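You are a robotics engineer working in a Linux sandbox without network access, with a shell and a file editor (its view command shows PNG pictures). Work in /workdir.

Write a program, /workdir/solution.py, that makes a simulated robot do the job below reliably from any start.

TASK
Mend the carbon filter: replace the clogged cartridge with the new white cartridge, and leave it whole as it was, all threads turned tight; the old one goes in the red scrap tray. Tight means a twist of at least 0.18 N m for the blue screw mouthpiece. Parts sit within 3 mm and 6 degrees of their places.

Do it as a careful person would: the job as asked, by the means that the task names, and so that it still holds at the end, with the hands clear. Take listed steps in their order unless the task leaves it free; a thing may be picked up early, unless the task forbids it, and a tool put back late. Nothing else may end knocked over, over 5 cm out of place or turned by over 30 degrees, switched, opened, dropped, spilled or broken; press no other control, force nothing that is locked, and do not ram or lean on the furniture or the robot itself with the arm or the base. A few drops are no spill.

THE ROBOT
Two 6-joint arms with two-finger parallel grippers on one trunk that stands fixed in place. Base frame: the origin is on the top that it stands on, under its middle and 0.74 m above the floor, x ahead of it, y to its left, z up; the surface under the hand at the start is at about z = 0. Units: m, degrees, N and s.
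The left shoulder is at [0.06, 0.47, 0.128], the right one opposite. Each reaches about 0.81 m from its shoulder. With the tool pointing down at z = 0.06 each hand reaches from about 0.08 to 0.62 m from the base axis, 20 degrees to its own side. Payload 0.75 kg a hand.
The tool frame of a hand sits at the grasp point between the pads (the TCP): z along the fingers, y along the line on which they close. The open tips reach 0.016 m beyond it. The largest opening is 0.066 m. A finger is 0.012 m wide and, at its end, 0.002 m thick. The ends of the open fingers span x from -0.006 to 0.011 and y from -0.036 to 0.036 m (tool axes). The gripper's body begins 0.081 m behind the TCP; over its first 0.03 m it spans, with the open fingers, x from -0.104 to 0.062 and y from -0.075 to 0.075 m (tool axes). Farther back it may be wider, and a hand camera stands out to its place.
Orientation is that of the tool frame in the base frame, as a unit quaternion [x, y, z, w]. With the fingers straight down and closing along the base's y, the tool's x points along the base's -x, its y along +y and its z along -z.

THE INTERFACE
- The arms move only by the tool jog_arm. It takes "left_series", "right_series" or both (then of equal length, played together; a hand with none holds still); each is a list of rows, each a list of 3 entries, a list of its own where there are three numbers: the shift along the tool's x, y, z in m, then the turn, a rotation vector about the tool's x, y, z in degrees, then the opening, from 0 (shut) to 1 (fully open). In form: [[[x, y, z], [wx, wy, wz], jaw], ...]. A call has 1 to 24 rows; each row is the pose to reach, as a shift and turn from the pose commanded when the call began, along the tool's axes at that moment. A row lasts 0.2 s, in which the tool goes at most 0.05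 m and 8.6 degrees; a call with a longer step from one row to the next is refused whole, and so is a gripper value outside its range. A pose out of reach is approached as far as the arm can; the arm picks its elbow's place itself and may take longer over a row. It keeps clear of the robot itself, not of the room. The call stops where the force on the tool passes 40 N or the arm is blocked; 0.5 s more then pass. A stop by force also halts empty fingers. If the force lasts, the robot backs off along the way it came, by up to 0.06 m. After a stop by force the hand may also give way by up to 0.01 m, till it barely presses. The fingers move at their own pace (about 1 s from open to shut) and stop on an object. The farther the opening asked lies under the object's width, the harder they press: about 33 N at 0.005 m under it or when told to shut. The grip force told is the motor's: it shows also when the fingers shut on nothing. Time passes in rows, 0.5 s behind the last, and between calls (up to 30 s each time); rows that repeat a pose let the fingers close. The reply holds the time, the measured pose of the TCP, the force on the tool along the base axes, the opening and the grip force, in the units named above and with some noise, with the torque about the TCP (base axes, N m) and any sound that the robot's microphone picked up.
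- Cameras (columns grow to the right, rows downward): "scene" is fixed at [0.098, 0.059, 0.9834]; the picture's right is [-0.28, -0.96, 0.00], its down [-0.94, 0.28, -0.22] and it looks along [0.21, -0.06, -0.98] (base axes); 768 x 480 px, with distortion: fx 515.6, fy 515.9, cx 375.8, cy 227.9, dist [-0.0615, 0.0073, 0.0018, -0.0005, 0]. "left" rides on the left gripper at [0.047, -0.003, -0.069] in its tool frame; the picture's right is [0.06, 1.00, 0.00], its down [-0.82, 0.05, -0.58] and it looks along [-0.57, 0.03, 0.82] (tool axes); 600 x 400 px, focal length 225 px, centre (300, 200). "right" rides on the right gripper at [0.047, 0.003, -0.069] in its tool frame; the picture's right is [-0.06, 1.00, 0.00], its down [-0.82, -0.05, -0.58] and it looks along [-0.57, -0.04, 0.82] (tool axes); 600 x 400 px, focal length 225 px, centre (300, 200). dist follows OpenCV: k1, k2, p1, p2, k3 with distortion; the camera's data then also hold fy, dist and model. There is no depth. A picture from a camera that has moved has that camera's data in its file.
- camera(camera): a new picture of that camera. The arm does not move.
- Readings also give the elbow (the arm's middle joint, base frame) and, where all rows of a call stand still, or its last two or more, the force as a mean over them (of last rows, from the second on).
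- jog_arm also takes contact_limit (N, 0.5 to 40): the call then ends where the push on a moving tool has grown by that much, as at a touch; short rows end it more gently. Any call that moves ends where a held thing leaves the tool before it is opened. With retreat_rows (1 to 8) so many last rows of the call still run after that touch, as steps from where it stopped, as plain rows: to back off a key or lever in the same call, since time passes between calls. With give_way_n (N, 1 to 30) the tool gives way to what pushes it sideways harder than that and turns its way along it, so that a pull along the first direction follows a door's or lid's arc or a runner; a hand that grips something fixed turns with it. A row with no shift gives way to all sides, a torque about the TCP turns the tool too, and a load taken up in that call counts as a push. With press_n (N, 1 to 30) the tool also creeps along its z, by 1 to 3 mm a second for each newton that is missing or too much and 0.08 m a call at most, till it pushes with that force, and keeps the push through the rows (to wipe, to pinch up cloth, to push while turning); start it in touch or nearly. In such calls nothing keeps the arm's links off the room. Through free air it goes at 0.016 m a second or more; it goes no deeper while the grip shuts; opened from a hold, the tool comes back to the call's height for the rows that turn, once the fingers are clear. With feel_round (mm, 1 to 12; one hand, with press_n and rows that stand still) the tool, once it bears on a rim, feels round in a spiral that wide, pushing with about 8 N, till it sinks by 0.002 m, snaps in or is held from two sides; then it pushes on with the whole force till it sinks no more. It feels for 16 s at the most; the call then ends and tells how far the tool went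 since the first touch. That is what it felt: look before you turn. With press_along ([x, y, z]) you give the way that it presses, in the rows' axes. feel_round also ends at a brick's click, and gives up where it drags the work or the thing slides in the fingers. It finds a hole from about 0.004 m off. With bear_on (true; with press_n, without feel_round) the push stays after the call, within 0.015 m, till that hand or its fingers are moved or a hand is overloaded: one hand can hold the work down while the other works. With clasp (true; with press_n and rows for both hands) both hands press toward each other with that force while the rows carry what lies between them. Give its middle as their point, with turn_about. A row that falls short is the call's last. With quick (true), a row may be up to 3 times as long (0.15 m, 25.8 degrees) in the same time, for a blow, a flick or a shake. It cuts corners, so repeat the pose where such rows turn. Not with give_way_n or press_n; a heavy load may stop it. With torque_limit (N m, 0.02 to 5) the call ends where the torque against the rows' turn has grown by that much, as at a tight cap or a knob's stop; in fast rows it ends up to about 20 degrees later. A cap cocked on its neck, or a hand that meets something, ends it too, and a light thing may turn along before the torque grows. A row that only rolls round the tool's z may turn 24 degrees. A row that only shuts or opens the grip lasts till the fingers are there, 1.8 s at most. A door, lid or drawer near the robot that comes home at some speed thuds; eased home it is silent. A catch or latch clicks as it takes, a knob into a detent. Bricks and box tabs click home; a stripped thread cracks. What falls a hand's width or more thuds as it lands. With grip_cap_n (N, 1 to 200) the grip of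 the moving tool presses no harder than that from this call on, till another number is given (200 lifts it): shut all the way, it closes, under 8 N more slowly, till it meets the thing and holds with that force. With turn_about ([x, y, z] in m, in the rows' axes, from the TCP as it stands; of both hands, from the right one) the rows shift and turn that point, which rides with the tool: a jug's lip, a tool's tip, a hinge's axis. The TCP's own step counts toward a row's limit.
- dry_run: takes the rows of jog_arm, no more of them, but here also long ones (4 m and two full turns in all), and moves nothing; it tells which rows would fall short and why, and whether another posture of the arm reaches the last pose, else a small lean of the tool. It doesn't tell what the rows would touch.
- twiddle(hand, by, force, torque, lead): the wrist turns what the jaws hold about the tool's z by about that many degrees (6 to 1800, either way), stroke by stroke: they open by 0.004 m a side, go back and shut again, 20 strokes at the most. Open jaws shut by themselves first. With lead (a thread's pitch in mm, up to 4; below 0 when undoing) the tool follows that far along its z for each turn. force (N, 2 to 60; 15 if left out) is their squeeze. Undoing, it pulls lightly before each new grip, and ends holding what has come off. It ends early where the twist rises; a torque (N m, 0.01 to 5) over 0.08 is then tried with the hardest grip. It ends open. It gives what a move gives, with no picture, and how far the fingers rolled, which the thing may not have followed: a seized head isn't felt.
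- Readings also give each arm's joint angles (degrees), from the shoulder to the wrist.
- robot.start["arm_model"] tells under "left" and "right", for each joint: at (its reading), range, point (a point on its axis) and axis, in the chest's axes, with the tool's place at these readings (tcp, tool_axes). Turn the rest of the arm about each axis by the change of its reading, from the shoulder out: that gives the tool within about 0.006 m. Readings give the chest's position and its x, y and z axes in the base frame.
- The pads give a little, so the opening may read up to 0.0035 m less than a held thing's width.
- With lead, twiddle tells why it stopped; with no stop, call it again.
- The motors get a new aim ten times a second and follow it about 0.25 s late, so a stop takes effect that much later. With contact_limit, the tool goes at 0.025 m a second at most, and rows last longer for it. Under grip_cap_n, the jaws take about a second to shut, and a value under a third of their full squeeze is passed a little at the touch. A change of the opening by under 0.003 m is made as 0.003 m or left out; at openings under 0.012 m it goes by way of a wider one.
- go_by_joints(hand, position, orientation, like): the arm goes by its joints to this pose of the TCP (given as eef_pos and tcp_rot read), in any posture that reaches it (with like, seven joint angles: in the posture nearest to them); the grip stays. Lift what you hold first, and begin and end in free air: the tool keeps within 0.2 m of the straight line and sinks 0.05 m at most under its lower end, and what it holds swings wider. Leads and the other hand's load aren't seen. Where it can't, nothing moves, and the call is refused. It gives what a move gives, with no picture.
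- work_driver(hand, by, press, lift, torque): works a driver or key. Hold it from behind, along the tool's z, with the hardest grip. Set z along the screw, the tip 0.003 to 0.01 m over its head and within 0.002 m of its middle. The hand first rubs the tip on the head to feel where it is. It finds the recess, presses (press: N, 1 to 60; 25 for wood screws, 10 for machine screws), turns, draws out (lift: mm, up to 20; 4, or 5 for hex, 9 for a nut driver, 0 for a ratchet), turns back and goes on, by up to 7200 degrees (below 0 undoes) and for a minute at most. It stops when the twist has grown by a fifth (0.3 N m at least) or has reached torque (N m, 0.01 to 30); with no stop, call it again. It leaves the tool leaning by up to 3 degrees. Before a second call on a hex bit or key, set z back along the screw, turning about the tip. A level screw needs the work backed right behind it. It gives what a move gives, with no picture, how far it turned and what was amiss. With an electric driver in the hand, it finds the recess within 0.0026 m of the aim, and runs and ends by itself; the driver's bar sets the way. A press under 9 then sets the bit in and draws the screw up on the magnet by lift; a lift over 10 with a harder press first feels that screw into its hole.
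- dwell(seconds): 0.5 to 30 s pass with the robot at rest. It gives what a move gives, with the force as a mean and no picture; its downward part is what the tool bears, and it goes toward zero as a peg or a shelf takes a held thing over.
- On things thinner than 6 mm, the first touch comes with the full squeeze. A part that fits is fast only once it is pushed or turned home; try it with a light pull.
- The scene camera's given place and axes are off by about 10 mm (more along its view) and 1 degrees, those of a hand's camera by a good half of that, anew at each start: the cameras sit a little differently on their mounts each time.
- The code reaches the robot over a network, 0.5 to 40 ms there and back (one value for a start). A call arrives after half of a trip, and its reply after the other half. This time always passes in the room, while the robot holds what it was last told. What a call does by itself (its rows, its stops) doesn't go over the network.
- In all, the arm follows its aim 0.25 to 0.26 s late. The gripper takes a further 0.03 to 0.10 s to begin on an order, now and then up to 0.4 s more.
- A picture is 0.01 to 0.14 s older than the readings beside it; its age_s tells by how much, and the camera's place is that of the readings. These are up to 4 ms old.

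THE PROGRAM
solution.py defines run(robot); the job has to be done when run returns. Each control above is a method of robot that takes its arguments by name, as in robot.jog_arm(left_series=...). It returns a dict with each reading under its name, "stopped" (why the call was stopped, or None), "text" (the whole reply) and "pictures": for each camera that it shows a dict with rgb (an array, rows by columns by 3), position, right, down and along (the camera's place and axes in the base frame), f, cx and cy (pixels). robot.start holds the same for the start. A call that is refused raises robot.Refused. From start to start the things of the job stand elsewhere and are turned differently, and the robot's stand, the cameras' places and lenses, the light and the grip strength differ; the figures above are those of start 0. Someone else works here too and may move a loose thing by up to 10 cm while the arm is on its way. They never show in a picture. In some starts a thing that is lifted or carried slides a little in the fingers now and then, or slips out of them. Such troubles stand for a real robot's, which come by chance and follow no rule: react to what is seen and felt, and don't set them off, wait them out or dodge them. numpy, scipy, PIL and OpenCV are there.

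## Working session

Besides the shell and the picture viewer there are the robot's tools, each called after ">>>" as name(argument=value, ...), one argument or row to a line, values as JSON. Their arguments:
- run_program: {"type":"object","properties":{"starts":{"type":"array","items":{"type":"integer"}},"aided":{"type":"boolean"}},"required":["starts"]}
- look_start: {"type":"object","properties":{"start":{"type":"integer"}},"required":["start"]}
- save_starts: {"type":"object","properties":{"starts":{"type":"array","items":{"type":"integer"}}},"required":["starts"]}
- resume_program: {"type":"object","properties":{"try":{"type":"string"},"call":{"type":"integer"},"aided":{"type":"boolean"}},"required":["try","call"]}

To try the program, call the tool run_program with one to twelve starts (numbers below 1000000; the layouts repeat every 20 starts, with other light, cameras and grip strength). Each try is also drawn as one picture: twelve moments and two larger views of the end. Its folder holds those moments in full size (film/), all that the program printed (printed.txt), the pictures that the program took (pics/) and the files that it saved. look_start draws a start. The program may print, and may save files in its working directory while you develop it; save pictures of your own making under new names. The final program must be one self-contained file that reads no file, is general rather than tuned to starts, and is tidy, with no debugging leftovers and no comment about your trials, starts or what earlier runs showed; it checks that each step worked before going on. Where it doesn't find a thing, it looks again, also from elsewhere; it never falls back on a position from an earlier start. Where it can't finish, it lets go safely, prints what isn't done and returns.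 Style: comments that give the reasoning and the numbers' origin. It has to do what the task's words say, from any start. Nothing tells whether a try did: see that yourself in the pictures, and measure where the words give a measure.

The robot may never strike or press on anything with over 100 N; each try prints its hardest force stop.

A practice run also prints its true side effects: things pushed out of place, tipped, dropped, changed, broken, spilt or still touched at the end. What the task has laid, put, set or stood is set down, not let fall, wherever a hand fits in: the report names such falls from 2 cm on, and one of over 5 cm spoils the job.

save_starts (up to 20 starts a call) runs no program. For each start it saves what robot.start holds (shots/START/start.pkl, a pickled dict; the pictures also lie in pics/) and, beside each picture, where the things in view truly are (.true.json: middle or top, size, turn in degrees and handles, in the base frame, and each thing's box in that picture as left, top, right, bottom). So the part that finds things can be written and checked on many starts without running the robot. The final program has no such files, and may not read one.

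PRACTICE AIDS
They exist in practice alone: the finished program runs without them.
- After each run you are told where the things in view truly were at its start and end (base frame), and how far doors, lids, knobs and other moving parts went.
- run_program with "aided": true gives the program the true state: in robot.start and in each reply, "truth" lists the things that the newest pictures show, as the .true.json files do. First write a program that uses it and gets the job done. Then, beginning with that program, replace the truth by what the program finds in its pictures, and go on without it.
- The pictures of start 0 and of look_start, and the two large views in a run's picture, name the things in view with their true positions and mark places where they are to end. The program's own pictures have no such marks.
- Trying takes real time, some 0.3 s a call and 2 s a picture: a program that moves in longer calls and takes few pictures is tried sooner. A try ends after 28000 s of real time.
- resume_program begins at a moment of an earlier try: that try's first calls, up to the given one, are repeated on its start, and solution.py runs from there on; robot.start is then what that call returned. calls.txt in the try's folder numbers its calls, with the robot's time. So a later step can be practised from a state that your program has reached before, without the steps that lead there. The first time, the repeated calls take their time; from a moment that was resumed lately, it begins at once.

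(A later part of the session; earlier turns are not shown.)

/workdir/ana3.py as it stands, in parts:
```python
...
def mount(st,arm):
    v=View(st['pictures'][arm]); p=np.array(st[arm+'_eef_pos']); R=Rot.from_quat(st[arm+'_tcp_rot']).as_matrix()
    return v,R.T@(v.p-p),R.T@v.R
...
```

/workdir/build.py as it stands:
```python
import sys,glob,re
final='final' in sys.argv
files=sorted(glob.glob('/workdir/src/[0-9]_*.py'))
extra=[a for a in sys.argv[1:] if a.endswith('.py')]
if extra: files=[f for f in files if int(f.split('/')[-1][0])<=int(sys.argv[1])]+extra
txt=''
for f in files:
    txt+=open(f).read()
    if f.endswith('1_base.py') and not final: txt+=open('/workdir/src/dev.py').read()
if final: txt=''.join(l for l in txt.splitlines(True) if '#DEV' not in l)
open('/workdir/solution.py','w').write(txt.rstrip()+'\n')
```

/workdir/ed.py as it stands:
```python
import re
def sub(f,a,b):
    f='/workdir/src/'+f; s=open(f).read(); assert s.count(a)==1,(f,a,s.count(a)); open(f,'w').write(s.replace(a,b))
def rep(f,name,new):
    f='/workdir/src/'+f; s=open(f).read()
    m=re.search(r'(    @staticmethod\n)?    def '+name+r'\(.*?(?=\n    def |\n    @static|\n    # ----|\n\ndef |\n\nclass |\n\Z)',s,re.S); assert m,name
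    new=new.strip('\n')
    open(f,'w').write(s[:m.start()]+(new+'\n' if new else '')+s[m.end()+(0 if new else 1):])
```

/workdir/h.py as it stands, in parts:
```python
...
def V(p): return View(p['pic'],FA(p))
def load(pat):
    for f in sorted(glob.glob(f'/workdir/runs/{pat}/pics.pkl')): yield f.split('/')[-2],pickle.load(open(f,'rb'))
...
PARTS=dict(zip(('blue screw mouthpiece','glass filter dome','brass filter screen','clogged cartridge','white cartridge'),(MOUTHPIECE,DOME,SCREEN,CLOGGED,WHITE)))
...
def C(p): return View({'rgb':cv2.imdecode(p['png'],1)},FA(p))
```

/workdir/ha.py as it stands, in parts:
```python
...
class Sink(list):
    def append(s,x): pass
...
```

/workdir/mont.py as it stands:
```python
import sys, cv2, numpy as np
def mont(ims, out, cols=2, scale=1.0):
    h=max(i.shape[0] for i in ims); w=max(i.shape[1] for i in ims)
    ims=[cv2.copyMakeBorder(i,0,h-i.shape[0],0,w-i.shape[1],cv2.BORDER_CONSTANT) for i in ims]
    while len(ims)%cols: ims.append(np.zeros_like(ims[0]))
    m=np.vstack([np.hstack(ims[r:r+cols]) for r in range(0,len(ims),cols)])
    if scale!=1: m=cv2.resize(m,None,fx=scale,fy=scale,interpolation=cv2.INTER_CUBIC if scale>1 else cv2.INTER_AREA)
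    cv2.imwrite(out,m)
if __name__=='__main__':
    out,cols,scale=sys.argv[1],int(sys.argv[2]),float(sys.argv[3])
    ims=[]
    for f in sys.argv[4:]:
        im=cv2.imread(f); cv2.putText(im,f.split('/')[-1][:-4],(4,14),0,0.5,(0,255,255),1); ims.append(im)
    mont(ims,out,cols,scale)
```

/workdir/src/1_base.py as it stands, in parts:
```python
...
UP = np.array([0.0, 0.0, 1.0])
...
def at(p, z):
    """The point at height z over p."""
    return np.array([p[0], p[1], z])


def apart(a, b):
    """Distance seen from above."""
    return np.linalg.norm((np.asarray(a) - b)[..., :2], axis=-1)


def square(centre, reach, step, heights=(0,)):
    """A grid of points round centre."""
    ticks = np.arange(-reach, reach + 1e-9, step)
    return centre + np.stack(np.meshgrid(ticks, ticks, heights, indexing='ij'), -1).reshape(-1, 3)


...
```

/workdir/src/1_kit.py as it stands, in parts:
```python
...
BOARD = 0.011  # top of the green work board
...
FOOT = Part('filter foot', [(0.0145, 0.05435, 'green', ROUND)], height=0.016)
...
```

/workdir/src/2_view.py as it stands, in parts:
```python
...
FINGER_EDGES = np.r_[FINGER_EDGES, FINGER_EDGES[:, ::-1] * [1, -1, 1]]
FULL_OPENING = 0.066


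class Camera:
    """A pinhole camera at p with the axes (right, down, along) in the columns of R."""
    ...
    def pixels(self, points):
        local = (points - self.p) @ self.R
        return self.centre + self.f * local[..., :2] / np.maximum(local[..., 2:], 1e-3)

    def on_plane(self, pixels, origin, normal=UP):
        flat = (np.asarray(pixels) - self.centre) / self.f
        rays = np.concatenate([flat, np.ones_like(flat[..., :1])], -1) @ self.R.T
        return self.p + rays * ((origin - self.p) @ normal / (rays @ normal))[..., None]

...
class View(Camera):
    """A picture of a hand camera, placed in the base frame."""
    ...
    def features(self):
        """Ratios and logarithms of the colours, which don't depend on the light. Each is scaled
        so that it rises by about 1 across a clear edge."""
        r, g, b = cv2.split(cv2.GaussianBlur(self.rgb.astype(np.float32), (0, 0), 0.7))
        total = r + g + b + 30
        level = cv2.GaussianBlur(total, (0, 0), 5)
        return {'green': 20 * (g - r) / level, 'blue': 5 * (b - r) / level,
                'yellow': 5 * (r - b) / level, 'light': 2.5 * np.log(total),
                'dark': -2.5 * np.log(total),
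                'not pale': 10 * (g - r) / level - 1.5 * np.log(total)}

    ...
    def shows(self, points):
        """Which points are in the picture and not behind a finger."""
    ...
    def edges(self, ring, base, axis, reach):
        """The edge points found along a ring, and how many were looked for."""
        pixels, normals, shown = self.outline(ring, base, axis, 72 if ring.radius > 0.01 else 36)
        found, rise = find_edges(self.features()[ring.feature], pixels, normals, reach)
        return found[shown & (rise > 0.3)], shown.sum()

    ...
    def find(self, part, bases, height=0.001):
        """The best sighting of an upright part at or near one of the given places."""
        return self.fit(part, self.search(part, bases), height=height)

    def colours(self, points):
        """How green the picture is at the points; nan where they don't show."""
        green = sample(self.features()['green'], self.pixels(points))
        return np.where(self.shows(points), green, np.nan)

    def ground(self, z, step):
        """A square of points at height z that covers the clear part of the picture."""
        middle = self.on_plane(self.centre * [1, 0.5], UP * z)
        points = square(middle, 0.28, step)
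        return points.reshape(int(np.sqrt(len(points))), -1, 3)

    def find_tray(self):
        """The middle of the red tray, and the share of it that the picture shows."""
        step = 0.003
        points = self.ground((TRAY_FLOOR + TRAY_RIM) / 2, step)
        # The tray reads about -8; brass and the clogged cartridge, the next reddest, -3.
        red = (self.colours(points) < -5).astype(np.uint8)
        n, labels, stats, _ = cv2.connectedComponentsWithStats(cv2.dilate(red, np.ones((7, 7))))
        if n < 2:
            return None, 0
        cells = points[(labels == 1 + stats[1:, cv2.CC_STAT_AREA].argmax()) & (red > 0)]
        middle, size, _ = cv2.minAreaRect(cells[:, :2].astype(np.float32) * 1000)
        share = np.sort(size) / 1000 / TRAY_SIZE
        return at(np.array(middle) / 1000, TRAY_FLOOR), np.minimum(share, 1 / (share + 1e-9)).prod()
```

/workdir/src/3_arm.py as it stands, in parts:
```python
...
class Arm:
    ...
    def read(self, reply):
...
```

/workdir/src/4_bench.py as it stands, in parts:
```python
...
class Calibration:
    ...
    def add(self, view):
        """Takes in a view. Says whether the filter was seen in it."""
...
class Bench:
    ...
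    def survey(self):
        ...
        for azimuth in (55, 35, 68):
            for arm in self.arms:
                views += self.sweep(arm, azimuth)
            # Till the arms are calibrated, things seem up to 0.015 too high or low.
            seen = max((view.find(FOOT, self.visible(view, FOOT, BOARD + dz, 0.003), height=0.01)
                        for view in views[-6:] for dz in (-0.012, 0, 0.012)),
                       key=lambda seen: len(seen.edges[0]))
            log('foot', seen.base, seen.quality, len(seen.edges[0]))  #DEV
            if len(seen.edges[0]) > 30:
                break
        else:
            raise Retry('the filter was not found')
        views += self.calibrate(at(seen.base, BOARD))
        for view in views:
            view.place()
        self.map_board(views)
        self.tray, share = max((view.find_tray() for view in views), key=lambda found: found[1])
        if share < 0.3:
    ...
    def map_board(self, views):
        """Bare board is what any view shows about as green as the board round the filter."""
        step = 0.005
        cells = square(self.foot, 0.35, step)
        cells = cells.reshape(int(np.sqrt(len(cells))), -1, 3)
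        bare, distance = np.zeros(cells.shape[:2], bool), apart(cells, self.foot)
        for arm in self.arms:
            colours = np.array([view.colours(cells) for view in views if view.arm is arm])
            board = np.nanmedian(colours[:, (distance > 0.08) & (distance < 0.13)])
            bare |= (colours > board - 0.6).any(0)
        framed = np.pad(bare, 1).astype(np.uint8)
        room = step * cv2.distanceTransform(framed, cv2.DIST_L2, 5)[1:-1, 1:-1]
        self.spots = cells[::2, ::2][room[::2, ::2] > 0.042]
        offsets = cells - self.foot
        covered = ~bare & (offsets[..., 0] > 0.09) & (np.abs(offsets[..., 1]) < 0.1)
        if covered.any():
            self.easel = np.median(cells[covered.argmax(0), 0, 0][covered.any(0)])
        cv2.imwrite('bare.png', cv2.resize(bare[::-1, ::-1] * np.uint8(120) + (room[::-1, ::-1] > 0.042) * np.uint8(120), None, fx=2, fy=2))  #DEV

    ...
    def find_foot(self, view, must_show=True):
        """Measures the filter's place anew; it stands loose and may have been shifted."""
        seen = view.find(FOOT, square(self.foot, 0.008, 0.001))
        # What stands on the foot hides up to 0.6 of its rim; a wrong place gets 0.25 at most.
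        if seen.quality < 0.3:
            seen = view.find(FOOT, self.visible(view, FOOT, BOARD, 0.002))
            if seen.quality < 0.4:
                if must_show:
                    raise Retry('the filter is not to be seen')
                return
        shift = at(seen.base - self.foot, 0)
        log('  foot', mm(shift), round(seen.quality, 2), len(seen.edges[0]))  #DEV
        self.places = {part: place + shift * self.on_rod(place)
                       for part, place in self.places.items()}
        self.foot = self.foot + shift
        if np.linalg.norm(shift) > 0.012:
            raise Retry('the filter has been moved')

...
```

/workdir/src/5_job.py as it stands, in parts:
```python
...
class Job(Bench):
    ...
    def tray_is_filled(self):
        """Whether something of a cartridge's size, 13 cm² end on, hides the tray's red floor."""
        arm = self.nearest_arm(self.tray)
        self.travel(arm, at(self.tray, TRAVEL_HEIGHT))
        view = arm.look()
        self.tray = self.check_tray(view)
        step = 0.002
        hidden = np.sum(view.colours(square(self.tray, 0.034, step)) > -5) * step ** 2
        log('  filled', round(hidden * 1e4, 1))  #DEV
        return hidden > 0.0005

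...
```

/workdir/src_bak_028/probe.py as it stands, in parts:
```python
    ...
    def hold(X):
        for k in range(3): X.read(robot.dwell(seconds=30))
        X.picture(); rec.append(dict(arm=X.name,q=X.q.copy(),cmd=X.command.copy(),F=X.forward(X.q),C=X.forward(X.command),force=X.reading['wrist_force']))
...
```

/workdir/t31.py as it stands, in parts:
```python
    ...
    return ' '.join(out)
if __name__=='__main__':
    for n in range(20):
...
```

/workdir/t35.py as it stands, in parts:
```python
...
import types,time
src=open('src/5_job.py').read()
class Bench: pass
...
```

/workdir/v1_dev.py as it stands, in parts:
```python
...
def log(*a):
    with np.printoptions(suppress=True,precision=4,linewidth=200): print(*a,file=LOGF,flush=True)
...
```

```bash
cd /workdir && cat src/dev.py t47.py t48.py rep.py; ls cache | head -80
```

```text
import pickle,sys
LOGF=open('log.txt','w'); PICS=[]; CREEP=[]; READS=[]; MOVES=[]; TRUTH={}
def log(*a):
    with np.printoptions(suppress=True,precision=4,linewidth=200): print(*a,file=LOGF,flush=True)
def keep(arm,reply):
    f=sys._getframe(2); tag=f.f_code.co_name+'<'+f.f_back.f_code.co_name
    T={t['name']:t for t in reply.get('truth',[])}; TRUTH.update(T)
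    PICS.append(dict(tag=tag,arm=arm.name,pic=reply['pictures'][arm.name],tcp=arm.p,tR=arm.R,q=arm.q,errors=arm.errors.copy(),mount=(arm.mount.p,arm.mount.R,arm.mount.lens),truth=T,all=dict(TRUTH),width=arm.opening,held=arm.held.name if arm.held else None,time=arm.reply['time']))
def dump(**kw): pickle.dump(PICS,open('pics.pkl','wb')); pickle.dump(dict(creep=CREEP,reads=READS,moves=MOVES,**kw),open('misc.pkl','wb'))
def mm(x): return (np.asarray(x)*1000).round(1)
NAMES={'mouthpiece':'blue screw mouthpiece','glass dome':'glass filter dome','brass screen':'brass filter screen'}
def truth(tag,job,arm,part):
    t=TRUTH.get(NAMES.get(part.name,part.name)); f=TRUTH.get('steel filter foot')
    if t and f: log('   true',tag,t['centre'],t['yaw'],t['tilt'],'foot',f['centre'][:2],f['yaw'])
from h import *
NAMES={'mouthpiece':'blue screw mouthpiece','glass dome':'glass filter dome','brass screen':'brass filter screen'}
PP={p.name:p for p in PARTS.values()}
R={}
def add(key,v,part,s):
    for k,ring in enumerate(part.rings):
        pix,nrm,sh=v.outline(ring,s.base,s.axis,72); f,rise=find_edges(v.features()[ring.feature],pix,nrm,2)
        if sh.sum()>5: R.setdefault((key,part.name,k,ring.feature),[]).append(np.percentile(rise[sh],60))
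for d,P in cached('*'):
    for j,p in enumerate(P):
        if p['tag'].startswith('take_mouth'):
            v=C(p); add('over',v,FOOT,v.find(FOOT,square(at(p['tcp'],BOARD),0.01,0.001)))
        if p['tag'].startswith('grasp') and p['held']:
            part=PP[p['held']]; z=min((BOARD,part.seat),key=lambda z:abs(p['tcp'][2]-part.grasp-z))
            v=C(p); add('held',v,part,v.find(part,square(at(p['tcp'],z),0.004,0.001)))
            for q in P[max(0,j-2):j]:
                if q['tag'].startswith('check_place') and q['tcp'][2]>p['tcp'][2]+0.02 and z==BOARD and apart(q['tcp'],p['tcp'])<0.01:
                    v=C(q); add('hover',v,part,v.find(part,square(at(p['tcp'],z),0.004,0.001)))
for k in sorted(R): print(k,len(R[k]),np.percentile(R[k],[0,5,50,95]))
from h import *
import copy
PP={p.name:p for p in PARTS.values()}
def scaled(v,k):
    F=dict(View.features(v)); F['green']=F['green']*k; w=copy.copy(v); w.features=lambda:F; return w
def masked(v,part):
    p,R=v.tool; base=p-UP*part.grasp; a=np.linspace(0,6.28,24)[:,None]
    pts=np.concatenate([base+UP*z+(part.radius+0.001)*np.c_[np.cos(a),np.sin(a),0*a] for z in(0,part.height)])
    M=np.zeros(v.rgb.shape[:2],np.float32); cv2.fillConvexPoly(M,cv2.convexHull(v.pixels(pts).astype(np.int32)),1)
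    w=copy.copy(v); w.shows=lambda P:View.shows(v,P)&(sample(M,v.pixels(P))<0.5); return w
R={}
for d,P in cached('03[569]*'):
    G={}
    for p in P:
        if p['tag'].startswith(('hole','centre','take_mouth')):
            G.setdefault((p['held'],p['arm']),[]).append(p)
    for (held,arm),ps in G.items():
        ps=ps[:4]; est={}
        for p in ps:
            v=C(p); c=square(at(p['tcp'],BOARD),0.008,0.001)
            for name,w in (('1',v),('2',scaled(v,2)),('2m',masked(scaled(v,2),PP[held]) if held else None)):
                if w is None: continue
                s=w.find(FOOT,c); est.setdefault(name,[]).append((*s.base[:2]*1000,s.quality,len(s.edges[0])))
        ref=np.median(np.concatenate([np.array(e)[:,:2] for e in est.values()]),0)
        for name,e in est.items():
            e=np.array(e); err=np.hypot(*(e[:,:2]-ref).T)
            R.setdefault((str(held),name),[]).append(np.c_[err,e[:,2:]])
            if err.max()>2.5: print(d,held,name,err.round(1),e[:,2])
for k in sorted(R):
    r=np.concatenate(R[k]); print(k,len(r),'err',np.percentile(r[:,0],[50,90,100]),'q',np.percentile(r[:,1],[0,5,50]),'n',np.percentile(r[:,2],[0,5,50]))
import sys,glob,re,numpy as np
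np.set_printoptions(suppress=True,precision=1,linewidth=200)
def nums(s): return np.array([float(x) for x in re.findall(r'-?\d+\.?\d*(?:e-?\d+)?',s)])
S=[];E=[];F=[];H={};Lo=[];Pl=[]
for d in sorted(glob.glob(f'runs/{sys.argv[1]}*'),key=lambda d:int(d.split('start')[1])):
    try: T=open(d+'/log.txt').read().splitlines()
    except: continue
    ent=[nums(l[l.index('['):]) for l in T if l.startswith('  entered')]
    tw=[l[9:] for l in T if l.startswith('  twists')]
    st=[nums(l) for l in T if l.startswith('  settle')]; S+=st; E+=ent
    F+=[nums(l) for l in T if l.startswith('  foot')]; Lo+=[nums(l[l.index('['):]) for l in T if l.startswith('  lower')]; Pl+=[nums(l[l.index('['):]) for l in T if l.startswith('  place')]
    print(d[5:],'legs',sum(l.startswith('BRING') for l in T),'creeps',int(sum(s[0] for s in st)),'entered',np.array([e[2] for e in ent]),*tw,*[l.strip() for l in T if l.startswith('  filled')])
    lf=[l for l in T if l.startswith('look_for')]
    for i,l in enumerate(T):
        if l.startswith('look_for') and i+1<len(T) and T[i+1].startswith('look_for'): continue
        if l.startswith(('RETRY','look_for','TOPPLE','CAUGHT')) or 'SLID' in l or (l.startswith('STOP') and 'left the tool' not in l): print('      ',re.sub(r' +',' ',l.replace('array',''))[:170])
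for n,A in (('entered',E),('foot',F),('lower',Lo),('place',Pl)):
    if A:
        A=np.array([a[:4] if n in('foot','place') else a[:3] for a in A]); print(n,len(A),'xy 50/90/100',np.percentile(np.hypot(A[:,0],A[:,1]),[50,90,100]),'z',np.percentile(A[:,2],[0,10,50,90,100]),'q',np.percentile(A[:,-1]*100,[0,5,50]) if A.shape[1]>3 else '')
S=np.array(S); print('settle n',np.percentile(S[:,0],[50,90,100]),'angle',np.percentile(S[:,7],[50,90,100]))
034_start100.pkl
034_start101.pkl
034_start103.pkl
034_start112.pkl
034_start113.pkl
034_start115.pkl
034_start116.pkl
034_start117.pkl
034_start118.pkl
034_start119.pkl
035_start102.pkl
035_start104.pkl
035_start105.pkl
035_start106.pkl
035_start108.pkl
035_start109.pkl
035_start110.pkl
035_start111.pkl
035_start114.pkl
035_start120.pkl
035_start130.pkl
036_start104.pkl
036_start107.pkl
036_start110.pkl
036_start140.pkl
036_start141.pkl
036_start143.pkl
036_start146.pkl
036_start151.pkl
036_start152.pkl
036_start154.pkl
036_start155.pkl
036_start157.pkl
038_start220.pkl
038_start221.pkl
038_start223.pkl
038_start224.pkl
038_start225.pkl
038_start230.pkl
038_start231.pkl
038_start233.pkl
039_start212.pkl
039_start213.pkl
039_start214.pkl
039_start215.pkl
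039_start216.pkl
039_start217.pkl
039_start218.pkl
039_start219.pkl
039_start241.pkl
039_start245.pkl
039_start247.pkl
039_start251.pkl
```

```bash
cd /workdir && cp -r src src_bak_039 && cat > t50.py <<'EOF'
from h import *
import sys
from multiprocessing import Pool
G,B=float(sys.argv[1]),float(sys.argv[2])
def feats(self):
    r, g, b = cv2.split(cv2.GaussianBlur(self.rgb.astype(np.float32), (0, 0), 0.7))
    total = r + g + b + 30
    level = cv2.GaussianBlur(total, (0, 0), 5)
    return {'green': G * (g - r) / level, 'blue': B * (b - r) / level,
            'yellow': B * (r - b) / level, 'light': 2.5 * np.log(total),
            'dark': -2.5 * np.log(total),
            'not pale': 10 * (g - r) / level - 1.5 * np.log(total)}
View.features=lru_cache(maxsize=1)(feats)
PP={p.name:p for p in PARTS.values()}
def one(f):
    cv2.setNumThreads(1)
    d=f.split('/')[-1][:-4]; P=pickle.load(open(f,'rb')); R=[]; rng=np.random.default_rng(0)
    for j,p in enumerate(P):
        tag=p['tag']
        if tag.startswith(('hole','centre','take_mouth')) and rng.random()<0.5:
            v=C(p); s=v.find(FOOT,square(at(p['tcp'],BOARD),0.008,0.001))
            R.append(('foot right',tag.split('<')[0],p['held'],s.quality,d,j))
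            for r in (0.015,0.025,0.05,0.09):
                a=rng.random()*6.28; w=v.find(FOOT,square(s.base+r*np.array([np.cos(a),np.sin(a),0]),0.008,0.001))
                if apart(w.base,s.base)>0.003: R.append(('foot wrong',str(r),None,w.quality,d,j))
        if tag.startswith('grasp') and p['held']:
            part=PP[p['held']]; z=min((BOARD,part.seat),key=lambda z:abs(p['tcp'][2]-part.grasp-z))
            v=C(p); s=v.find(part,square(at(p['tcp'],z),0.005,0.001,(-0.002,0,0.002)))
            R.append(('held right',part.name,None,s.quality,d,j))
            for k in range(max(0,j-2),j):
                q=P[k]
                if q['tag'].startswith('check_place') and z==BOARD and apart(q['tcp'],p['tcp'])<0.01:
                    v=C(q); s=v.find(part,square(at(p['tcp'],z),0.014,0.001),height=0.002)
                    R.append(('hover right' if q['tcp'][2]>p['tcp'][2]+0.02 else 'low right',part.name,None,s.quality,d,k))
                    for r in (0.025,0.04,0.07):
                        a=rng.random()*6.28; w=v.find(part,square(s.base+r*np.array([np.cos(a),np.sin(a),0]),0.014,0.001),height=0.002)
                        if apart(w.base,s.base)>0.003: R.append(('hover wrong',part.name,None,w.quality,d,k))
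    return R
if __name__=='__main__':
    with Pool(8) as pool: R=sum(pool.map(one,sorted(glob.glob('cache/03[5689]*.pkl'))),[])
    K={}
    for r in R: K.setdefault(tuple(map(str,r[:3])),[]).append(r[3:])
    for k in sorted(K):
        q=np.array([x[0] for x in K[k]]); w=K[k][q.argmax() if 'wrong' in k[0] else q.argmin()]
        print(k,len(q),np.percentile(q,[0,2,50,98,100]),w[1:])
EOF
nproc; export OMP_NUM_THREADS=1; time python3 t50.py 20 5; time python3 t50.py 40 8
```

```text
2
('foot right', 'centre', 'None') 126 [0.26 0.28 0.54 0.68 0.69] ('039_start215', 79)
('foot right', 'hole', 'brass screen') 106 [0.23 0.49 0.64 0.76 0.79] ('039_start247', 48)
('foot right', 'hole', 'glass dome') 104 [0.18 0.35 0.53 0.72 0.81] ('036_start155', 54)
('foot right', 'hole', 'mouthpiece') 56 [0.32 0.34 0.61 0.71 0.74] ('039_start215', 69)
('foot right', 'hole', 'white cartridge') 109 [0.33 0.38 0.55 0.66 0.7 ] ('036_start155', 37)
('foot right', 'take_mouthpiece', 'None') 19 [0.4  0.4  0.62 0.73 0.74] ('036_start141', 71)
('foot wrong', '0.015', 'None') 208 [0.03 0.03 0.09 0.24 0.28] ('039_start212', 51)
('foot wrong', '0.025', 'None') 491 [0.   0.01 0.08 0.18 0.2 ] ('039_start251', 71)
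('foot wrong', '0.05', 'None') 520 [0.   0.   0.06 0.26 0.37] ('036_start157', 45)
('foot wrong', '0.09', 'None') 520 [0.   0.   0.03 0.2  0.31] ('035_start105', 40)
('held right', 'brass screen', 'None') 79 [0.78 0.8  0.88 1.   1.  ] ('035_start102', 40)
('held right', 'clogged cartridge', 'None') 46 [0.48 0.48 0.6  1.   1.  ] ('036_start154', 23)
('held right', 'glass dome', 'None') 116 [0.83 0.85 0.91 0.95 0.95] ('038_start225', 11)
('held right', 'mouthpiece', 'None') 83 [0.74 0.76 0.84 0.88 0.9 ] ('039_start215', 10)
('held right', 'white cartridge', 'None') 47 [0.76 0.78 0.85 0.9  0.94] ('038_start233', 46)
('hover right', 'brass screen', 'None') 36 [0.97 0.98 1.   1.   1.  ] ('039_start216', 41)
('hover right', 'clogged cartridge', 'None') 4 [0.98 0.98 1.   1.   1.  ] ('035_start114', 26)
('hover right', 'glass dome', 'None') 51 [0.96 0.97 1.   1.   1.  ] ('038_start223', 62)
('hover right', 'mouthpiece', 'None') 40 [0.81 0.81 0.85 0.88 0.89] ('035_start106', 59)
('hover right', 'white cartridge', 'None') 47 [0.9  0.91 0.99 1.   1.  ] ('038_start233', 44)
('hover wrong', 'brass screen', 'None') 212 [0.   0.   0.08 0.22 0.33] ('039_start213', 49)
('hover wrong', 'clogged cartridge', 'None') 24 [0.   0.   0.09 0.17 0.19] ('039_start214', 31)
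('hover wrong', 'glass dome', 'None') 306 [0.   0.03 0.1  0.26 0.38] ('038_start223', 63)
('hover wrong', 'mouthpiece', 'None') 239 [0.   0.   0.08 0.34 0.4 ] ('036_start154', 80)
('hover wrong', 'white cartridge', 'None') 279 [0.   0.   0.08 0.18 0.33] ('035_start120', 33)
('low right', 'brass screen', 'None') 36 [0.82 0.82 0.99 1.   1.  ] ('035_start102', 39)
('low right', 'clogged cartridge', 'None') 4 [0.98 0.98 1.   1.   1.  ] ('036_start154', 29)
('low right', 'glass dome', 'None') 51 [0.43 0.85 0.93 0.96 0.99] ('039_start212', 56)
('low right', 'mouthpiece', 'None') 40 [0.8  0.8  0.87 0.91 0.91] ('036_start152', 66)
('low right', 'white cartridge', 'None') 47 [0.89 0.9  0.99 1.   1.  ] ('038_start233', 45)
('foot right', 'centre', 'None') 126 [0.46 0.49 0.62 0.72 0.73] ('036_start155', 80)
('foot right', 'hole', 'brass screen') 106 [0.53 0.54 0.7  0.81 0.88] ('035_start109', 46)
('foot right', 'hole', 'glass dome') 104 [0.45 0.49 0.64 0.76 0.81] ('038_start220', 25)
('foot right', 'hole', 'mouthpiece') 56 [0.56 0.57 0.67 0.8  0.82] ('036_start141', 68)
('foot right', 'hole', 'white cartridge') 109 [0.52 0.54 0.61 0.69 0.7 ] ('036_start143', 34)
('foot right', 'take_mouthpiece', 'None') 19 [0.64 0.64 0.72 0.8  0.81] ('039_start212', 76)
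('foot wrong', '0.015', 'None') 198 [0.04 0.06 0.15 0.29 0.33] ('035_start102', 64)
('foot wrong', '0.025', 'None') 503 [0.   0.03 0.11 0.22 0.31] ('036_start141', 67)
('foot wrong', '0.05', 'None') 520 [0.   0.   0.1  0.3  0.37] ('036_start157', 45)
('foot wrong', '0.09', 'None') 520 [0.   0.   0.07 0.25 0.33] ('035_start105', 40)
('held right', 'brass screen', 'None') 79 [0.78 0.8  0.9  1.   1.  ] ('035_start102', 40)
('held right', 'clogged cartridge', 'None') 46 [0.64 0.67 0.75 1.   1.  ] ('039_start219', 28)
('held right', 'glass dome', 'None') 116 [0.83 0.85 0.91 0.95 0.95] ('038_start225', 11)
('held right', 'mouthpiece', 'None') 83 [0.77 0.79 0.86 0.9  0.93] ('039_start215', 10)
('held right', 'white cartridge', 'None') 47 [0.81 0.81 0.86 0.98 1.  ] ('038_start233', 46)
('hover right', 'brass screen', 'None') 36 [1. 1. 1. 1. 1.] ('035_start102', 38)
('hover right', 'clogged cartridge', 'None') 4 [1. 1. 1. 1. 1.] ('035_start114', 26)
('hover right', 'glass dome', 'None') 51 [0.96 0.97 1.   1.   1.  ] ('038_start223', 62)
('hover right', 'mouthpiece', 'None') 40 [0.81 0.82 0.86 0.88 0.89] ('036_start141', 61)
('hover right', 'white cartridge', 'None') 47 [0.9  0.91 0.99 1.   1.  ] ('038_start233', 44)
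('hover wrong', 'brass screen', 'None') 215 [0.   0.   0.11 0.26 0.37] ('039_start213', 49)
('hover wrong', 'clogged cartridge', 'None') 24 [0.   0.   0.11 0.18 0.19] ('039_start214', 31)
('hover wrong', 'glass dome', 'None') 306 [0.   0.03 0.1  0.26 0.38] ('038_start223', 63)
('hover wrong', 'mouthpiece', 'None') 240 [0.   0.   0.08 0.31 0.38] ('039_start214', 69)
('hover wrong', 'white cartridge', 'None') 280 [0.   0.   0.08 0.18 0.33] ('035_start120', 33)
('low right', 'brass screen', 'None') 36 [0.82 0.82 0.99 1.   1.  ] ('035_start102', 39)
('low right', 'clogged cartridge', 'None') 4 [0.99 0.99 1.   1.   1.  ] ('036_start154', 29)
('low right', 'glass dome', 'None') 51 [0.43 0.85 0.93 0.96 0.99] ('039_start212', 56)
('low right', 'mouthpiece', 'None') 40 [0.81 0.81 0.88 0.92 0.92] ('035_start130', 73)
('low right', 'white cartridge', 'None') 47 [0.91 0.91 1.   1.   1.  ] ('038_start233', 45)
real	0m56.900s
user	1m50.955s
sys	0m0.650s

real	1m1.909s
user	2m0.711s
sys	0m0.504s
```

```bash
cd /workdir && python3 - <<'EOF'
from ed import *
sub('2_view.py',"""        return {'green': 20 * (g - r) / level, 'blue': 5 * (b - r) / level,
                'yellow': 5 * (r - b) / level, 'light': 2.5 * np.log(total),""","""        return {'green': 40 * (g - r) / level, 'blue': 8 * (b - r) / level,
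                'yellow': 8 * (r - b) / level, 'light': 2.5 * np.log(total),""")
sub('2_view.py',"""        # The tray reads about -8; brass and the clogged cartridge, the next reddest, -3.
        red = (self.colours(points) < -5).astype(np.uint8)""","""        red = (self.colours(points) < RED).astype(np.uint8)""")
sub('2_view.py',"""FULL_OPENING = 0.066
""","""FULL_OPENING = 0.066
# In the feature 'green' the tray reads about -16, brass and the clogged cartridge about -6.
RED = -10
""")
sub('5_job.py',"view.colours(square(self.tray, 0.034, step)) > -5)","view.colours(square(self.tray, 0.034, step)) > RED)")
sub('4_bench.py',"colours > board - 0.6","colours > board - 1.2")
EOF
cat > t51.py <<'EOF'
from h import *
import sys
from multiprocessing import Pool
def visible(view, part, z, step):
    bases = view.ground(z, step).reshape(-1, 3)
    return bases[view.shows(bases + UP * part.height)]
def one(f):
    cv2.setNumThreads(1)
    d=f.split('/')[-1][:-4]; P=pickle.load(open(f,'rb')); R=[]; rng=np.random.default_rng(0); done=set()
    for j,p in enumerate(P):
        tag=p['tag']
        if tag.startswith(('hole','centre','take_mouth')) and (rng.random()<0.1 or (p['held'],tag) not in done):
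            done.add((p['held'],tag))
            v=C(p); s=v.find(FOOT,square(at(p['tcp'],BOARD),0.008,0.001))
            pl=visible(v,FOOT,BOARD,0.002)
            w=v.find(FOOT,pl); R.append(('wide hits',p['held'],float(apart(w.base,s.base)<0.003),d,j))
            pl=pl[apart(pl,s.base)>0.012]
            w=v.find(FOOT,pl); sh=v.on_plane(v.pixels(v.tool[0]),s.base)
            if apart(w.base,s.base)>0.003: R.append(('wrong',p['held'],w.quality,d,j,apart(w.base,sh).round(3)))
            if p['held']:
                w=v.find(FOOT,pl[apart(pl,sh)>0.04])
                if apart(w.base,s.base)>0.003: R.append(('wrong excl',p['held'],w.quality,d,j,apart(w.base,sh).round(3)))
                R.append(('true-shadow',p['held'],apart(s.base,sh),d,j))
    return R
if __name__=='__main__':
    with Pool(2) as pool: R=sum(pool.map(one,sorted(glob.glob('cache/03[69]*.pkl'))),[])
    K={}
    for r in R: K.setdefault(tuple(map(str,r[:2])),[]).append(r[2:])
    for k in sorted(K):
        q=np.array([x[0] for x in K[k]]); w=K[k][q.argmax() if 'wrong' in k[0] else q.argmin()]
        print(k,len(q),np.percentile(q,[0,2,50,98,100]),w[1:])
EOF
export OMP_NUM_THREADS=1; time python3 t51.py
```

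```text
('true-shadow', 'brass screen') 48 [0.07 0.08 0.11 0.16 0.18] ('036_start157', 46)
('true-shadow', 'glass dome') 27 [0.05 0.05 0.12 0.15 0.15] ('039_start213', 64)
('true-shadow', 'mouthpiece') 34 [0.07 0.08 0.09 0.15 0.15] ('036_start107', 67)
('true-shadow', 'white cartridge') 44 [0.05 0.06 0.1  0.16 0.17] ('039_start247', 41)
('wide hits', 'None') 119 [0.   0.36 1.   1.   1.  ] ('036_start141', 0)
('wide hits', 'brass screen') 48 [0. 0. 1. 1. 1.] ('036_start104', 47)
('wide hits', 'glass dome') 27 [1. 1. 1. 1. 1.] ('036_start104', 58)
('wide hits', 'mouthpiece') 34 [1. 1. 1. 1. 1.] ('036_start104', 69)
('wide hits', 'white cartridge') 44 [1. 1. 1. 1. 1.] ('036_start104', 35)
('wrong', 'None') 119 [0.12 0.16 0.32 0.5  0.53] ('036_start141', 71, np.float64(0.144))
('wrong', 'brass screen') 48 [0.12 0.19 0.42 0.91 0.93] ('036_start143', 44, np.float64(0.055))
('wrong', 'glass dome') 27 [0.1  0.12 0.25 0.42 0.46] ('039_start213', 64, np.float64(0.228))
('wrong', 'mouthpiece') 34 [0.16 0.17 0.3  0.46 0.47] ('036_start143', 65, np.float64(0.187))
('wrong', 'white cartridge') 44 [0.17 0.2  0.32 0.5  0.53] ('039_start251', 41, np.float64(0.117))
('wrong excl', 'brass screen') 48 [0.1  0.13 0.43 0.91 0.93] ('036_start143', 44, np.float64(0.055))
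('wrong excl', 'glass dome') 27 [0.1  0.12 0.24 0.42 0.46] ('039_start213', 64, np.float64(0.228))
('wrong excl', 'mouthpiece') 34 [0.07 0.13 0.29 0.46 0.47] ('036_start143', 65, np.float64(0.187))
('wrong excl', 'white cartridge') 44 [0.12 0.17 0.34 0.55 0.58] ('036_start146', 41, np.float64(0.151))
real	1m8.515s
user	2m12.884s
sys	0m0.378s
```

```bash
cd /workdir && grep -h RETRY runs/03[4-9]*/log.txt | sed 's/\[.*//' | sort | uniq -c; cat > t51.py <<'EOF'
from h import *
import sys
from multiprocessing import Pool
def visible(view, part, z, step):
    bases = view.ground(z, step).reshape(-1, 3)
    return bases[view.shows(bases + UP * part.height)]
def one(f):
    cv2.setNumThreads(1)
    d=f.split('/')[-1][:-4]; P=pickle.load(open(f,'rb')); R=[]; rng=np.random.default_rng(0); done=set()
    for j,p in enumerate(P):
        tag=p['tag']
        if tag.startswith(('hole','centre','take_mouth')) and (rng.random()<0.1 or (p['held'],tag) not in done):
            done.add((p['held'],tag))
            v=C(p); s=v.find(FOOT,square(at(p['tcp'],BOARD),0.008,0.001))
            R.append(('right',p['held'],s.quality,len(s.edges[0]),d,j))
            pl=visible(v,FOOT,BOARD,0.002)
            pl=pl[apart(pl,s.base)<0.15]
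            w=v.find(FOOT,pl); R.append(('wide hits',p['held'],float(apart(w.base,s.base)<0.003),0,d,j))
            pl=pl[apart(pl,s.base)>0.012]
            w=v.find(FOOT,pl); sh=v.on_plane(v.pixels(v.tool[0]),s.base)
            if apart(w.base,s.base)>0.003: R.append(('wrong',p['held'],w.quality,len(w.edges[0]),d,j,apart(w.base,s.base).round(3)))
    return R
if __name__=='__main__':
    with Pool(2) as pool: R=sum(pool.map(one,sorted(glob.glob('cache/03[69]*.pkl'))),[])
    K={}
    for r in R: K.setdefault(tuple(map(str,r[:2])),[]).append(r[2:])
    for k in sorted(K):
        q=np.array([x[:2] for x in K[k]]); w=K[k][q[:,1].argmax() if 'wrong' in k[0] else q[:,1].argmin()]
        print(k,len(q),np.percentile(q[:,0],[0,2,50,98,100]),np.percentile(q[:,1],[0,2,50,98,100]),w[2:])
EOF
export OMP_NUM_THREADS=1; time python3 t51.py
```

```text
      1 RETRY a move of the right arm was refused: row 1 steps farther than a row can; nothing moved 
     23 RETRY a place is out of reach of the right arm 
      9 RETRY the brass screen is not in the fingers 
      3 RETRY the brass screen is not where it was 
      7 RETRY the clogged cartridge is not in the fingers 
      2 RETRY the filter has been moved 
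      9 RETRY the filter is not to be seen 
      1 RETRY the fingers do not get round the brass screen 
      1 RETRY the fingers do not get round the clogged cartridge 
      1 RETRY the glass dome does not come up 
      1 RETRY the glass dome does not go down 
      1 RETRY the glass dome has slid to the fingertips 
     29 RETRY the glass dome is not in the fingers 
      2 RETRY the mouthpiece is not where it was 
      4 RETRY the white cartridge is not where it was 
('right', 'None') 119 [0.44 0.51 0.64 0.76 0.78] [28. 35. 44. 55. 56.] ('036_start155', 2)
('right', 'brass screen') 48 [0.56 0.58 0.69 0.79 0.8 ] [29.   29.   42.5  52.06 53.  ] ('039_start216', 47)
('right', 'glass dome') 27 [0.56 0.58 0.72 0.83 0.83] [37.   37.52 51.   59.48 60.  ] ('039_start251', 68)
('right', 'mouthpiece') 34 [0.51 0.55 0.68 0.79 0.82] [33.   33.66 46.   52.02 54.  ] ('036_start155', 73)
('right', 'white cartridge') 44 [0.51 0.54 0.62 0.71 0.71] [31.   31.86 43.   50.14 51.  ] ('036_start143', 33)
('wide hits', 'None') 119 [1. 1. 1. 1. 1.] [0. 0. 0. 0. 0.] ('036_start104', 0)
('wide hits', 'brass screen') 48 [0. 0. 1. 1. 1.] [0. 0. 0. 0. 0.] ('036_start104', 46)
('wide hits', 'glass dome') 27 [1. 1. 1. 1. 1.] [0. 0. 0. 0. 0.] ('036_start104', 58)
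('wide hits', 'mouthpiece') 34 [1. 1. 1. 1. 1.] [0. 0. 0. 0. 0.] ('036_start104', 69)
('wide hits', 'white cartridge') 44 [1. 1. 1. 1. 1.] [0. 0. 0. 0. 0.] ('036_start104', 35)
('wrong', 'None') 119 [0.09 0.1  0.24 0.38 0.38] [ 5.  6. 14. 21. 22.] ('036_start104', 1, np.float64(0.052))
('wrong', 'brass screen') 48 [0.12 0.12 0.34 0.91 0.93] [ 5.    5.94 15.   40.18 43.  ] ('036_start143', 44, np.float64(0.08))
('wrong', 'glass dome') 27 [0.11 0.11 0.2  0.33 0.36] [ 7.    7.52 13.   22.88 26.  ] ('036_start146', 62, np.float64(0.04))
('wrong', 'mouthpiece') 34 [0.16 0.17 0.27 0.37 0.37] [ 7.    8.32 13.5  19.34 20.  ] ('039_start241', 69, np.float64(0.045))
('wrong', 'white cartridge') 44 [0.08 0.1  0.25 0.4  0.4 ] [ 6.    6.   16.   21.42 24.  ] ('036_start157', 31, np.float64(0.1))
real	0m25.382s
user	0m49.390s
sys	0m0.264s
```

```bash
cd /workdir && python3 - <<'EOF'
from ed import *
sub('4_bench.py',"""        # What stands on the foot hides up to 0.6 of its rim; a wrong place gets 0.25 at most.
        if seen.quality < 0.3:
            seen = view.find(FOOT, self.visible(view, FOOT, BOARD, 0.002))
            if seen.quality < 0.4:
""","""        # What stands on the foot hides up to half of its rim, and a wrong place gets up to 0.4.
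        # So less than that counts only where the place is the same.
        if seen.quality < (0.3 if apart(seen.base, self.foot) < 0.002 else 0.43):
            bases = square(self.foot, 0.12, 0.002)
            if view.arm.held:  # its rim would pass for the foot's
                bottom = view.tool[0] + view.tool[1] @ view.arm.hold[0]
                twin = view.on_plane(view.pixels(bottom), self.foot + UP * FOOT.height)
                bases = bases[apart(bases, twin) > 0.03]
            seen = view.find(FOOT, bases)
            if seen.quality < 0.43:
""")
EOF
cat > t52.py <<'EOF'
from h import *
import sys
from multiprocessing import Pool
PP={p.name:p for p in PARTS.values()}
def one(f):
    cv2.setNumThreads(1)
    d=f.split('/')[-1][:-4]; P=pickle.load(open(f,'rb')); R=[]; rng=np.random.default_rng(0); done=set()
    for j,p in enumerate(P):
        tag=p['tag']
        if tag.startswith(('hole',)) and (p['held']=='brass screen' or rng.random()<0.2):
            v=C(p); s=v.find(FOOT,square(at(p['tcp'],BOARD),0.008,0.001))
            pl=square(s.base+[0.001,0.001,0],0.12,0.002)
            twin=v.on_plane(v.pixels(p['tcp']-UP*PP[p['held']].grasp),s.base+UP*FOOT.height)
            R.append(('twin-true',p['held'],apart(twin,s.base)*100,0,d,j))
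            pl=pl[apart(pl,twin)>0.03]
            pl=pl[apart(pl,s.base)>0.012]
            w=v.find(FOOT,pl)
            if apart(w.base,s.base)>0.003: R.append(('wrong',p['held'],w.quality,len(w.edges[0]),d,j,apart(w.base,twin).round(3)))
    return R
if __name__=='__main__':
    with Pool(2) as pool: R=sum(pool.map(one,sorted(glob.glob('cache/03[569]*.pkl'))),[])
    K={}
    for r in R: K.setdefault(tuple(map(str,r[:2])),[]).append(r[2:])
    for k in sorted(K):
        q=np.array([x[:2] for x in K[k]]); w=K[k][q[:,0].argmax() if 'wrong' in k[0] else q[:,0].argmin()]
        print(k,len(q),np.percentile(q[:,0],[0,2,50,98,100]),np.percentile(q[:,1],[0,2,50,98,100]),w[2:])
EOF
export OMP_NUM_THREADS=1; time python3 t52.py
```

```text
('twin-true', 'brass screen') 143 [ 3.66  4.02  6.02  9.01 10.  ] [0. 0. 0. 0. 0.] ('036_start155', 46)
('twin-true', 'glass dome') 14 [0.68 0.69 3.62 4.21 4.24] [0. 0. 0. 0. 0.] ('039_start251', 69)
('twin-true', 'mouthpiece') 35 [3.85 3.87 4.83 6.24 6.58] [0. 0. 0. 0. 0.] ('035_start130', 79)
('twin-true', 'white cartridge') 71 [2.89 2.97 4.41 6.86 7.24] [0. 0. 0. 0. 0.] ('039_start247', 40)
('wrong', 'brass screen') 143 [0.07 0.12 0.23 0.41 0.43] [ 4.  6.  9. 15. 17.] ('039_start219', 48, np.float64(0.039))
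('wrong', 'glass dome') 13 [0.1  0.1  0.16 0.28 0.28] [ 7.  7. 10. 17. 17.] ('035_start105', 49, np.float64(0.058))
('wrong', 'mouthpiece') 35 [0.09 0.09 0.14 0.26 0.32] [ 4.    4.    7.   11.32 12.  ] ('039_start214', 75, np.float64(0.077))
('wrong', 'white cartridge') 67 [0.1  0.14 0.26 0.45 0.62] [ 7.    9.28 17.   22.68 30.  ] ('035_start114', 39, np.float64(0.051))
real	0m16.705s
user	0m29.796s
sys	0m0.275s
```

```bash
cd /workdir && python3 - <<'EOF'
import re
s=open('t52.py').read()
s=s.replace("twin=v.on_plane(v.pixels(p['tcp']-UP*PP[p['held']].grasp),s.base+UP*FOOT.height)","part=PP[p['held']]; tw=v.on_plane(v.pixels(p['tcp']-UP*part.grasp+np.outer(np.linspace(0,part.height,5),UP)),s.base+UP*FOOT.height); twin=tw[0]")
s=s.replace("pl=pl[apart(pl,twin)>0.03]","pl=pl[(apart(pl[:,None],tw)>0.03).all(1)]").replace("rng.random()<0.2","rng.random()<0.2 or p['held']=='white cartridge'")
open('t52.py','w').write(s)
EOF
export OMP_NUM_THREADS=1; time python3 t52.py
```

```text
('twin-true', 'brass screen') 143 [ 3.66  4.02  6.02  9.01 10.  ] [0. 0. 0. 0. 0.] ('036_start155', 46)
('twin-true', 'glass dome') 14 [0.68 0.69 3.62 4.21 4.24] [0. 0. 0. 0. 0.] ('039_start251', 69)
('twin-true', 'mouthpiece') 35 [3.85 3.87 4.83 6.24 6.58] [0. 0. 0. 0. 0.] ('035_start130', 79)
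('twin-true', 'white cartridge') 197 [2.42 2.99 4.56 6.98 7.74] [0. 0. 0. 0. 0.] ('039_start247', 41)
('wrong', 'brass screen') 143 [0.07 0.11 0.2  0.31 0.33] [ 4.    5.84 10.   15.   16.  ] ('039_start217', 58, np.float64(0.04))
('wrong', 'glass dome') 13 [0.1  0.1  0.16 0.28 0.28] [ 7.    7.   10.   16.76 17.  ] ('035_start105', 49, np.float64(0.058))
('wrong', 'mouthpiece') 35 [0.09 0.09 0.14 0.26 0.32] [ 4.    4.    7.   11.32 12.  ] ('039_start214', 75, np.float64(0.077))
('wrong', 'white cartridge') 140 [0.04 0.06 0.11 0.24 0.4 ] [ 2.    2.78  6.   16.44 28.  ] ('039_start251', 51, np.float64(0.04))
real	0m23.128s
user	0m42.188s
sys	0m0.246s
```

```bash
cd /workdir && python3 - <<'EOF'
from ed import *
sub('4_bench.py',"""            if view.arm.held:  # its rim would pass for the foot's
                bottom = view.tool[0] + view.tool[1] @ view.arm.hold[0]
                twin = view.on_plane(view.pixels(bottom), self.foot + UP * FOOT.height)
                bases = bases[apart(bases, twin) > 0.03]
""","""            arm = view.arm
            if arm.held:  # seen from close by, its rims would pass for the foot's
                core = arm.hold[0] + np.outer(np.linspace(0, arm.held.height, 5), arm.hold[1])
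                twins = view.on_plane(arm.mount.pixels(core), self.foot + UP * FOOT.height)
                bases = bases[(apart(bases[:, None], twins) > 0.03).all(1)]
""")
EOF
cat > t53.py <<'EOF'
# survey-type searches: foot in the sweep views, and board searches for parts that are absent
from h import *
from multiprocessing import Pool
def visible(view, part, z, step):
    bases = view.ground(z, step).reshape(-1, 3)
    return bases[view.shows(bases + UP * part.height)]
def one(f):
    cv2.setNumThreads(1)
    d=f.split('/')[-1][:-4]; P=pickle.load(open(f,'rb')); R=[]
    sw=[p for p in P if p['tag'].startswith('sweep')]
    tm=[p for p in P if p['tag'].startswith(('take_mouth','centre'))]
    if not sw or not tm: return [('none',d,len(sw),len(P),P[0]['tag'])]
    foot=at(tm[0]['tcp'],BOARD)
    for p in sw:
        v=C(p)
        for dz in (-0.012,0,0.012):
            s=v.find(FOOT,visible(v,FOOT,BOARD+dz,0.003),height=0.01)
            R.append(('right' if apart(s.base,foot)<0.04 else 'wrong',d,len(s.edges[0]),s.quality))
    return R
if __name__=='__main__':
    with Pool(2) as pool: R=sum(pool.map(one,sorted(glob.glob('cache/*.pkl'))),[])
    print([r for r in R if r[0]=='none'][:3],sum(r[0]=='none' for r in R))
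    for k in ('right','wrong'):
        D={}
        for r in R:
            if r[0]==k: D[r[1]]=max(D.get(r[1],0),r[2])
        print(k,sorted(D.values()))
EOF
export OMP_NUM_THREADS=1; time python3 t53.py; ls runs | tail -15; ls runs/039_start215
```

```text
[('none', '034_start100', 0, 36, 'take_mouthpiece<unscrew'), ('none', '034_start101', 0, 75, 'take_mouthpiece<unscrew'), ('none', '034_start103', 0, 75, 'take_mouthpiece<unscrew')] 53
right []
wrong []
038_start230
038_start231
038_start233
039_start212
039_start213
039_start214
039_start215
039_start216
039_start217
039_start218
039_start219
039_start241
039_start245
039_start247
039_start251
bare.png
calls.txt
film
film.png
log.txt
misc.pkl
pics
pics.pkl
printed.txt
solution.py
real	0m0.643s
user	0m0.335s
sys	0m0.553s
```

```bash
cd /workdir && ls runs/*/pics.pkl | wc -l; df -h . | tail -1; cat > t53.py <<'EOF'
from h import *
from multiprocessing import Pool
def visible(view, part, z, step):
    bases = view.ground(z, step).reshape(-1, 3)
    return bases[view.shows(bases + UP * part.height)]
def one(f):
    cv2.setNumThreads(1)
    d=f.split('/')[-2]; P=pickle.load(open(f,'rb')); R=[]
    sw=[p for p in P if p['tag'].startswith('sweep')]
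    tm=[p for p in P if p['tag'].startswith(('take_mouth','centre'))]
    if not sw or not tm: return [('none',d,len(sw),len(P),P[0]['tag'])]
    foot=at(tm[0]['tcp'],BOARD)
    for p in sw:
        v=V(p)
        for dz in (-0.012,0,0.012):
            s=v.find(FOOT,visible(v,FOOT,BOARD+dz,0.003),height=0.01)
            R.append(('right' if apart(s.base,foot)<0.05 else 'wrong',d,len(s.edges[0]),s.quality))
    return R
if __name__=='__main__':
    with Pool(2) as pool: R=sum(pool.map(one,sorted(glob.glob('runs/*/pics.pkl'))[-40:]),[])
    print([r for r in R if r[0]=='none'][:3],sum(r[0]=='none' for r in R))
    for k in ('right','wrong'):
        D={}
        for r in R:
            if r[0]==k: D[r[1]]=max(D.get(r[1],0),r[2])
        print(k,sorted(D.values()))
EOF
export OMP_NUM_THREADS=1; time python3 t53.py
```

```text
105
/dev/vda        252G   21G   61G  26% /
[] 0
right [43, 46, 46, 48, 48, 49, 53, 53, 53, 53, 53, 53, 54, 57, 57, 57, 57, 58, 59, 60, 60, 60, 60, 60, 60, 60, 60, 61, 61, 61, 61, 62, 62, 62, 62, 62, 62, 63, 63, 64]
wrong [19, 20, 21, 21, 21, 22, 22, 23, 24, 24, 25, 25, 25, 25, 26, 26, 26, 26, 26, 27, 27, 27, 27, 27, 27, 27, 27, 28, 28, 28, 28, 28, 29, 29, 29, 30, 30, 31, 32, 35]
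real	0m45.089s
user	1m25.498s
sys	0m1.579s
```

```bash
cd /workdir && python3 - <<'EOF'
from ed import *
sub('4_bench.py',"            if len(seen.edges[0]) > 30:\n","            if len(seen.edges[0]) > 38:  # of 72; other things give up to 35, the foot 43 and more\n")
EOF
cat > t54.py <<'EOF'
from h import *
from multiprocessing import Pool
def visible(view, part, z, step):
    bases = view.ground(z, step).reshape(-1, 3)
    return bases[view.shows(bases + UP * part.height)]
def one(f):
    cv2.setNumThreads(1)
    d=f.split('/')[-2]; P=pickle.load(open(f,'rb')); R=[]; rng=np.random.default_rng(1)
    js=[j for j,p in enumerate(P) if j>20 and not p['held'] and p['tcp'][2]>0.12 and p['tag'].startswith(('check_place','take_mouth','tray_is','look_for'))]
    for j in rng.permutation(js)[:5]:
        p=P[j]; v=V(p); T=p['all']
        if not T: return []
        foot=np.array(T['steel filter foot']['centre']); tray=[np.array(t['centre']) for n,t in T.items() if 'tray' in n][0]
        places={PARTS[n]:np.array(t['centre'])-UP*PARTS[n].height/2 for n,t in T.items() if n in PARTS}
        for part in PARTS.values():
            bases=visible(v,part,BOARD,0.002)
            free=(apart(bases,foot)>FOOT.radius+0.01)&(bases[:,0]<foot[0]+0.15)&(apart(bases,tray)>0.06)
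            for other,place in places.items():
                twin=v.on_plane(v.pixels(place+UP*other.height),UP*(BOARD+part.height))
                free&=np.minimum(apart(bases,place),apart(bases,twin))>0.025
            s=v.find(part,bases[free],height=0.003)
            R.append((part.name,s.quality,d,j,s.base.round(3)))
    return R
if __name__=='__main__':
    with Pool(2) as pool: R=sum(pool.map(one,sorted(glob.glob('runs/03[689]*/pics.pkl'))),[])
    for part in PARTS.values():
        r=sorted([x for x in R if x[0]==part.name],key=lambda x:-x[1]); print(part.name,len(r),np.array([x[1] for x in r[:10]]),r[0][2:],r[1][2:])
EOF
export OMP_NUM_THREADS=1; time python3 t54.py
```

```text
mouthpiece 160 [0.43 0.41 0.41 0.39 0.39 0.37 0.36 0.36 0.35 0.34] ('038_start223', np.int64(88), array([0.24, 0.18, 0.01])) ('038_start224', np.int64(114), array([0.29, 0.1 , 0.01]))
glass dome 160 [0.68 0.57 0.55 0.54 0.54 0.53 0.52 0.51 0.51 0.49] ('038_start224', np.int64(117), array([ 0.34, -0.14,  0.01])) ('039_start212', np.int64(77), array([0.4 , 0.18, 0.01]))
brass screen 160 [0.62 0.58 0.45 0.44 0.43 0.33 0.33 0.32 0.32 0.31] ('038_start220', np.int64(81), array([0.35, 0.36, 0.01])) ('038_start224', np.int64(114), array([0.34, 0.14, 0.01]))
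clogged cartridge 160 [0.44 0.37 0.37 0.37 0.37 0.36 0.34 0.34 0.33 0.32] ('039_start212', np.int64(110), array([ 0.32, -0.08,  0.01])) ('036_start141', np.int64(71), array([0.21, 0.07, 0.01]))
white cartridge 160 [0.53 0.46 0.45 0.42 0.41 0.41 0.39 0.38 0.38 0.38] ('036_start141', np.int64(65), array([ 0.2 , -0.21,  0.01])) ('036_start140', np.int64(75), array([0.44, 0.11, 0.01]))
real	2m25.627s
user	4m39.721s
sys	0m1.430s
```

```bash
cd /workdir && python3 build.py final && python3 -m py_compile solution.py; awk 'length>100' solution.py; grep -n "DEV\|truth\|log(" solution.py | grep -v "np.log"; wc -l solution.py; cp solution.py final_040.py; python3 -m pyflakes solution.py 2>/dev/null
```

```text
1429 solution.py
```

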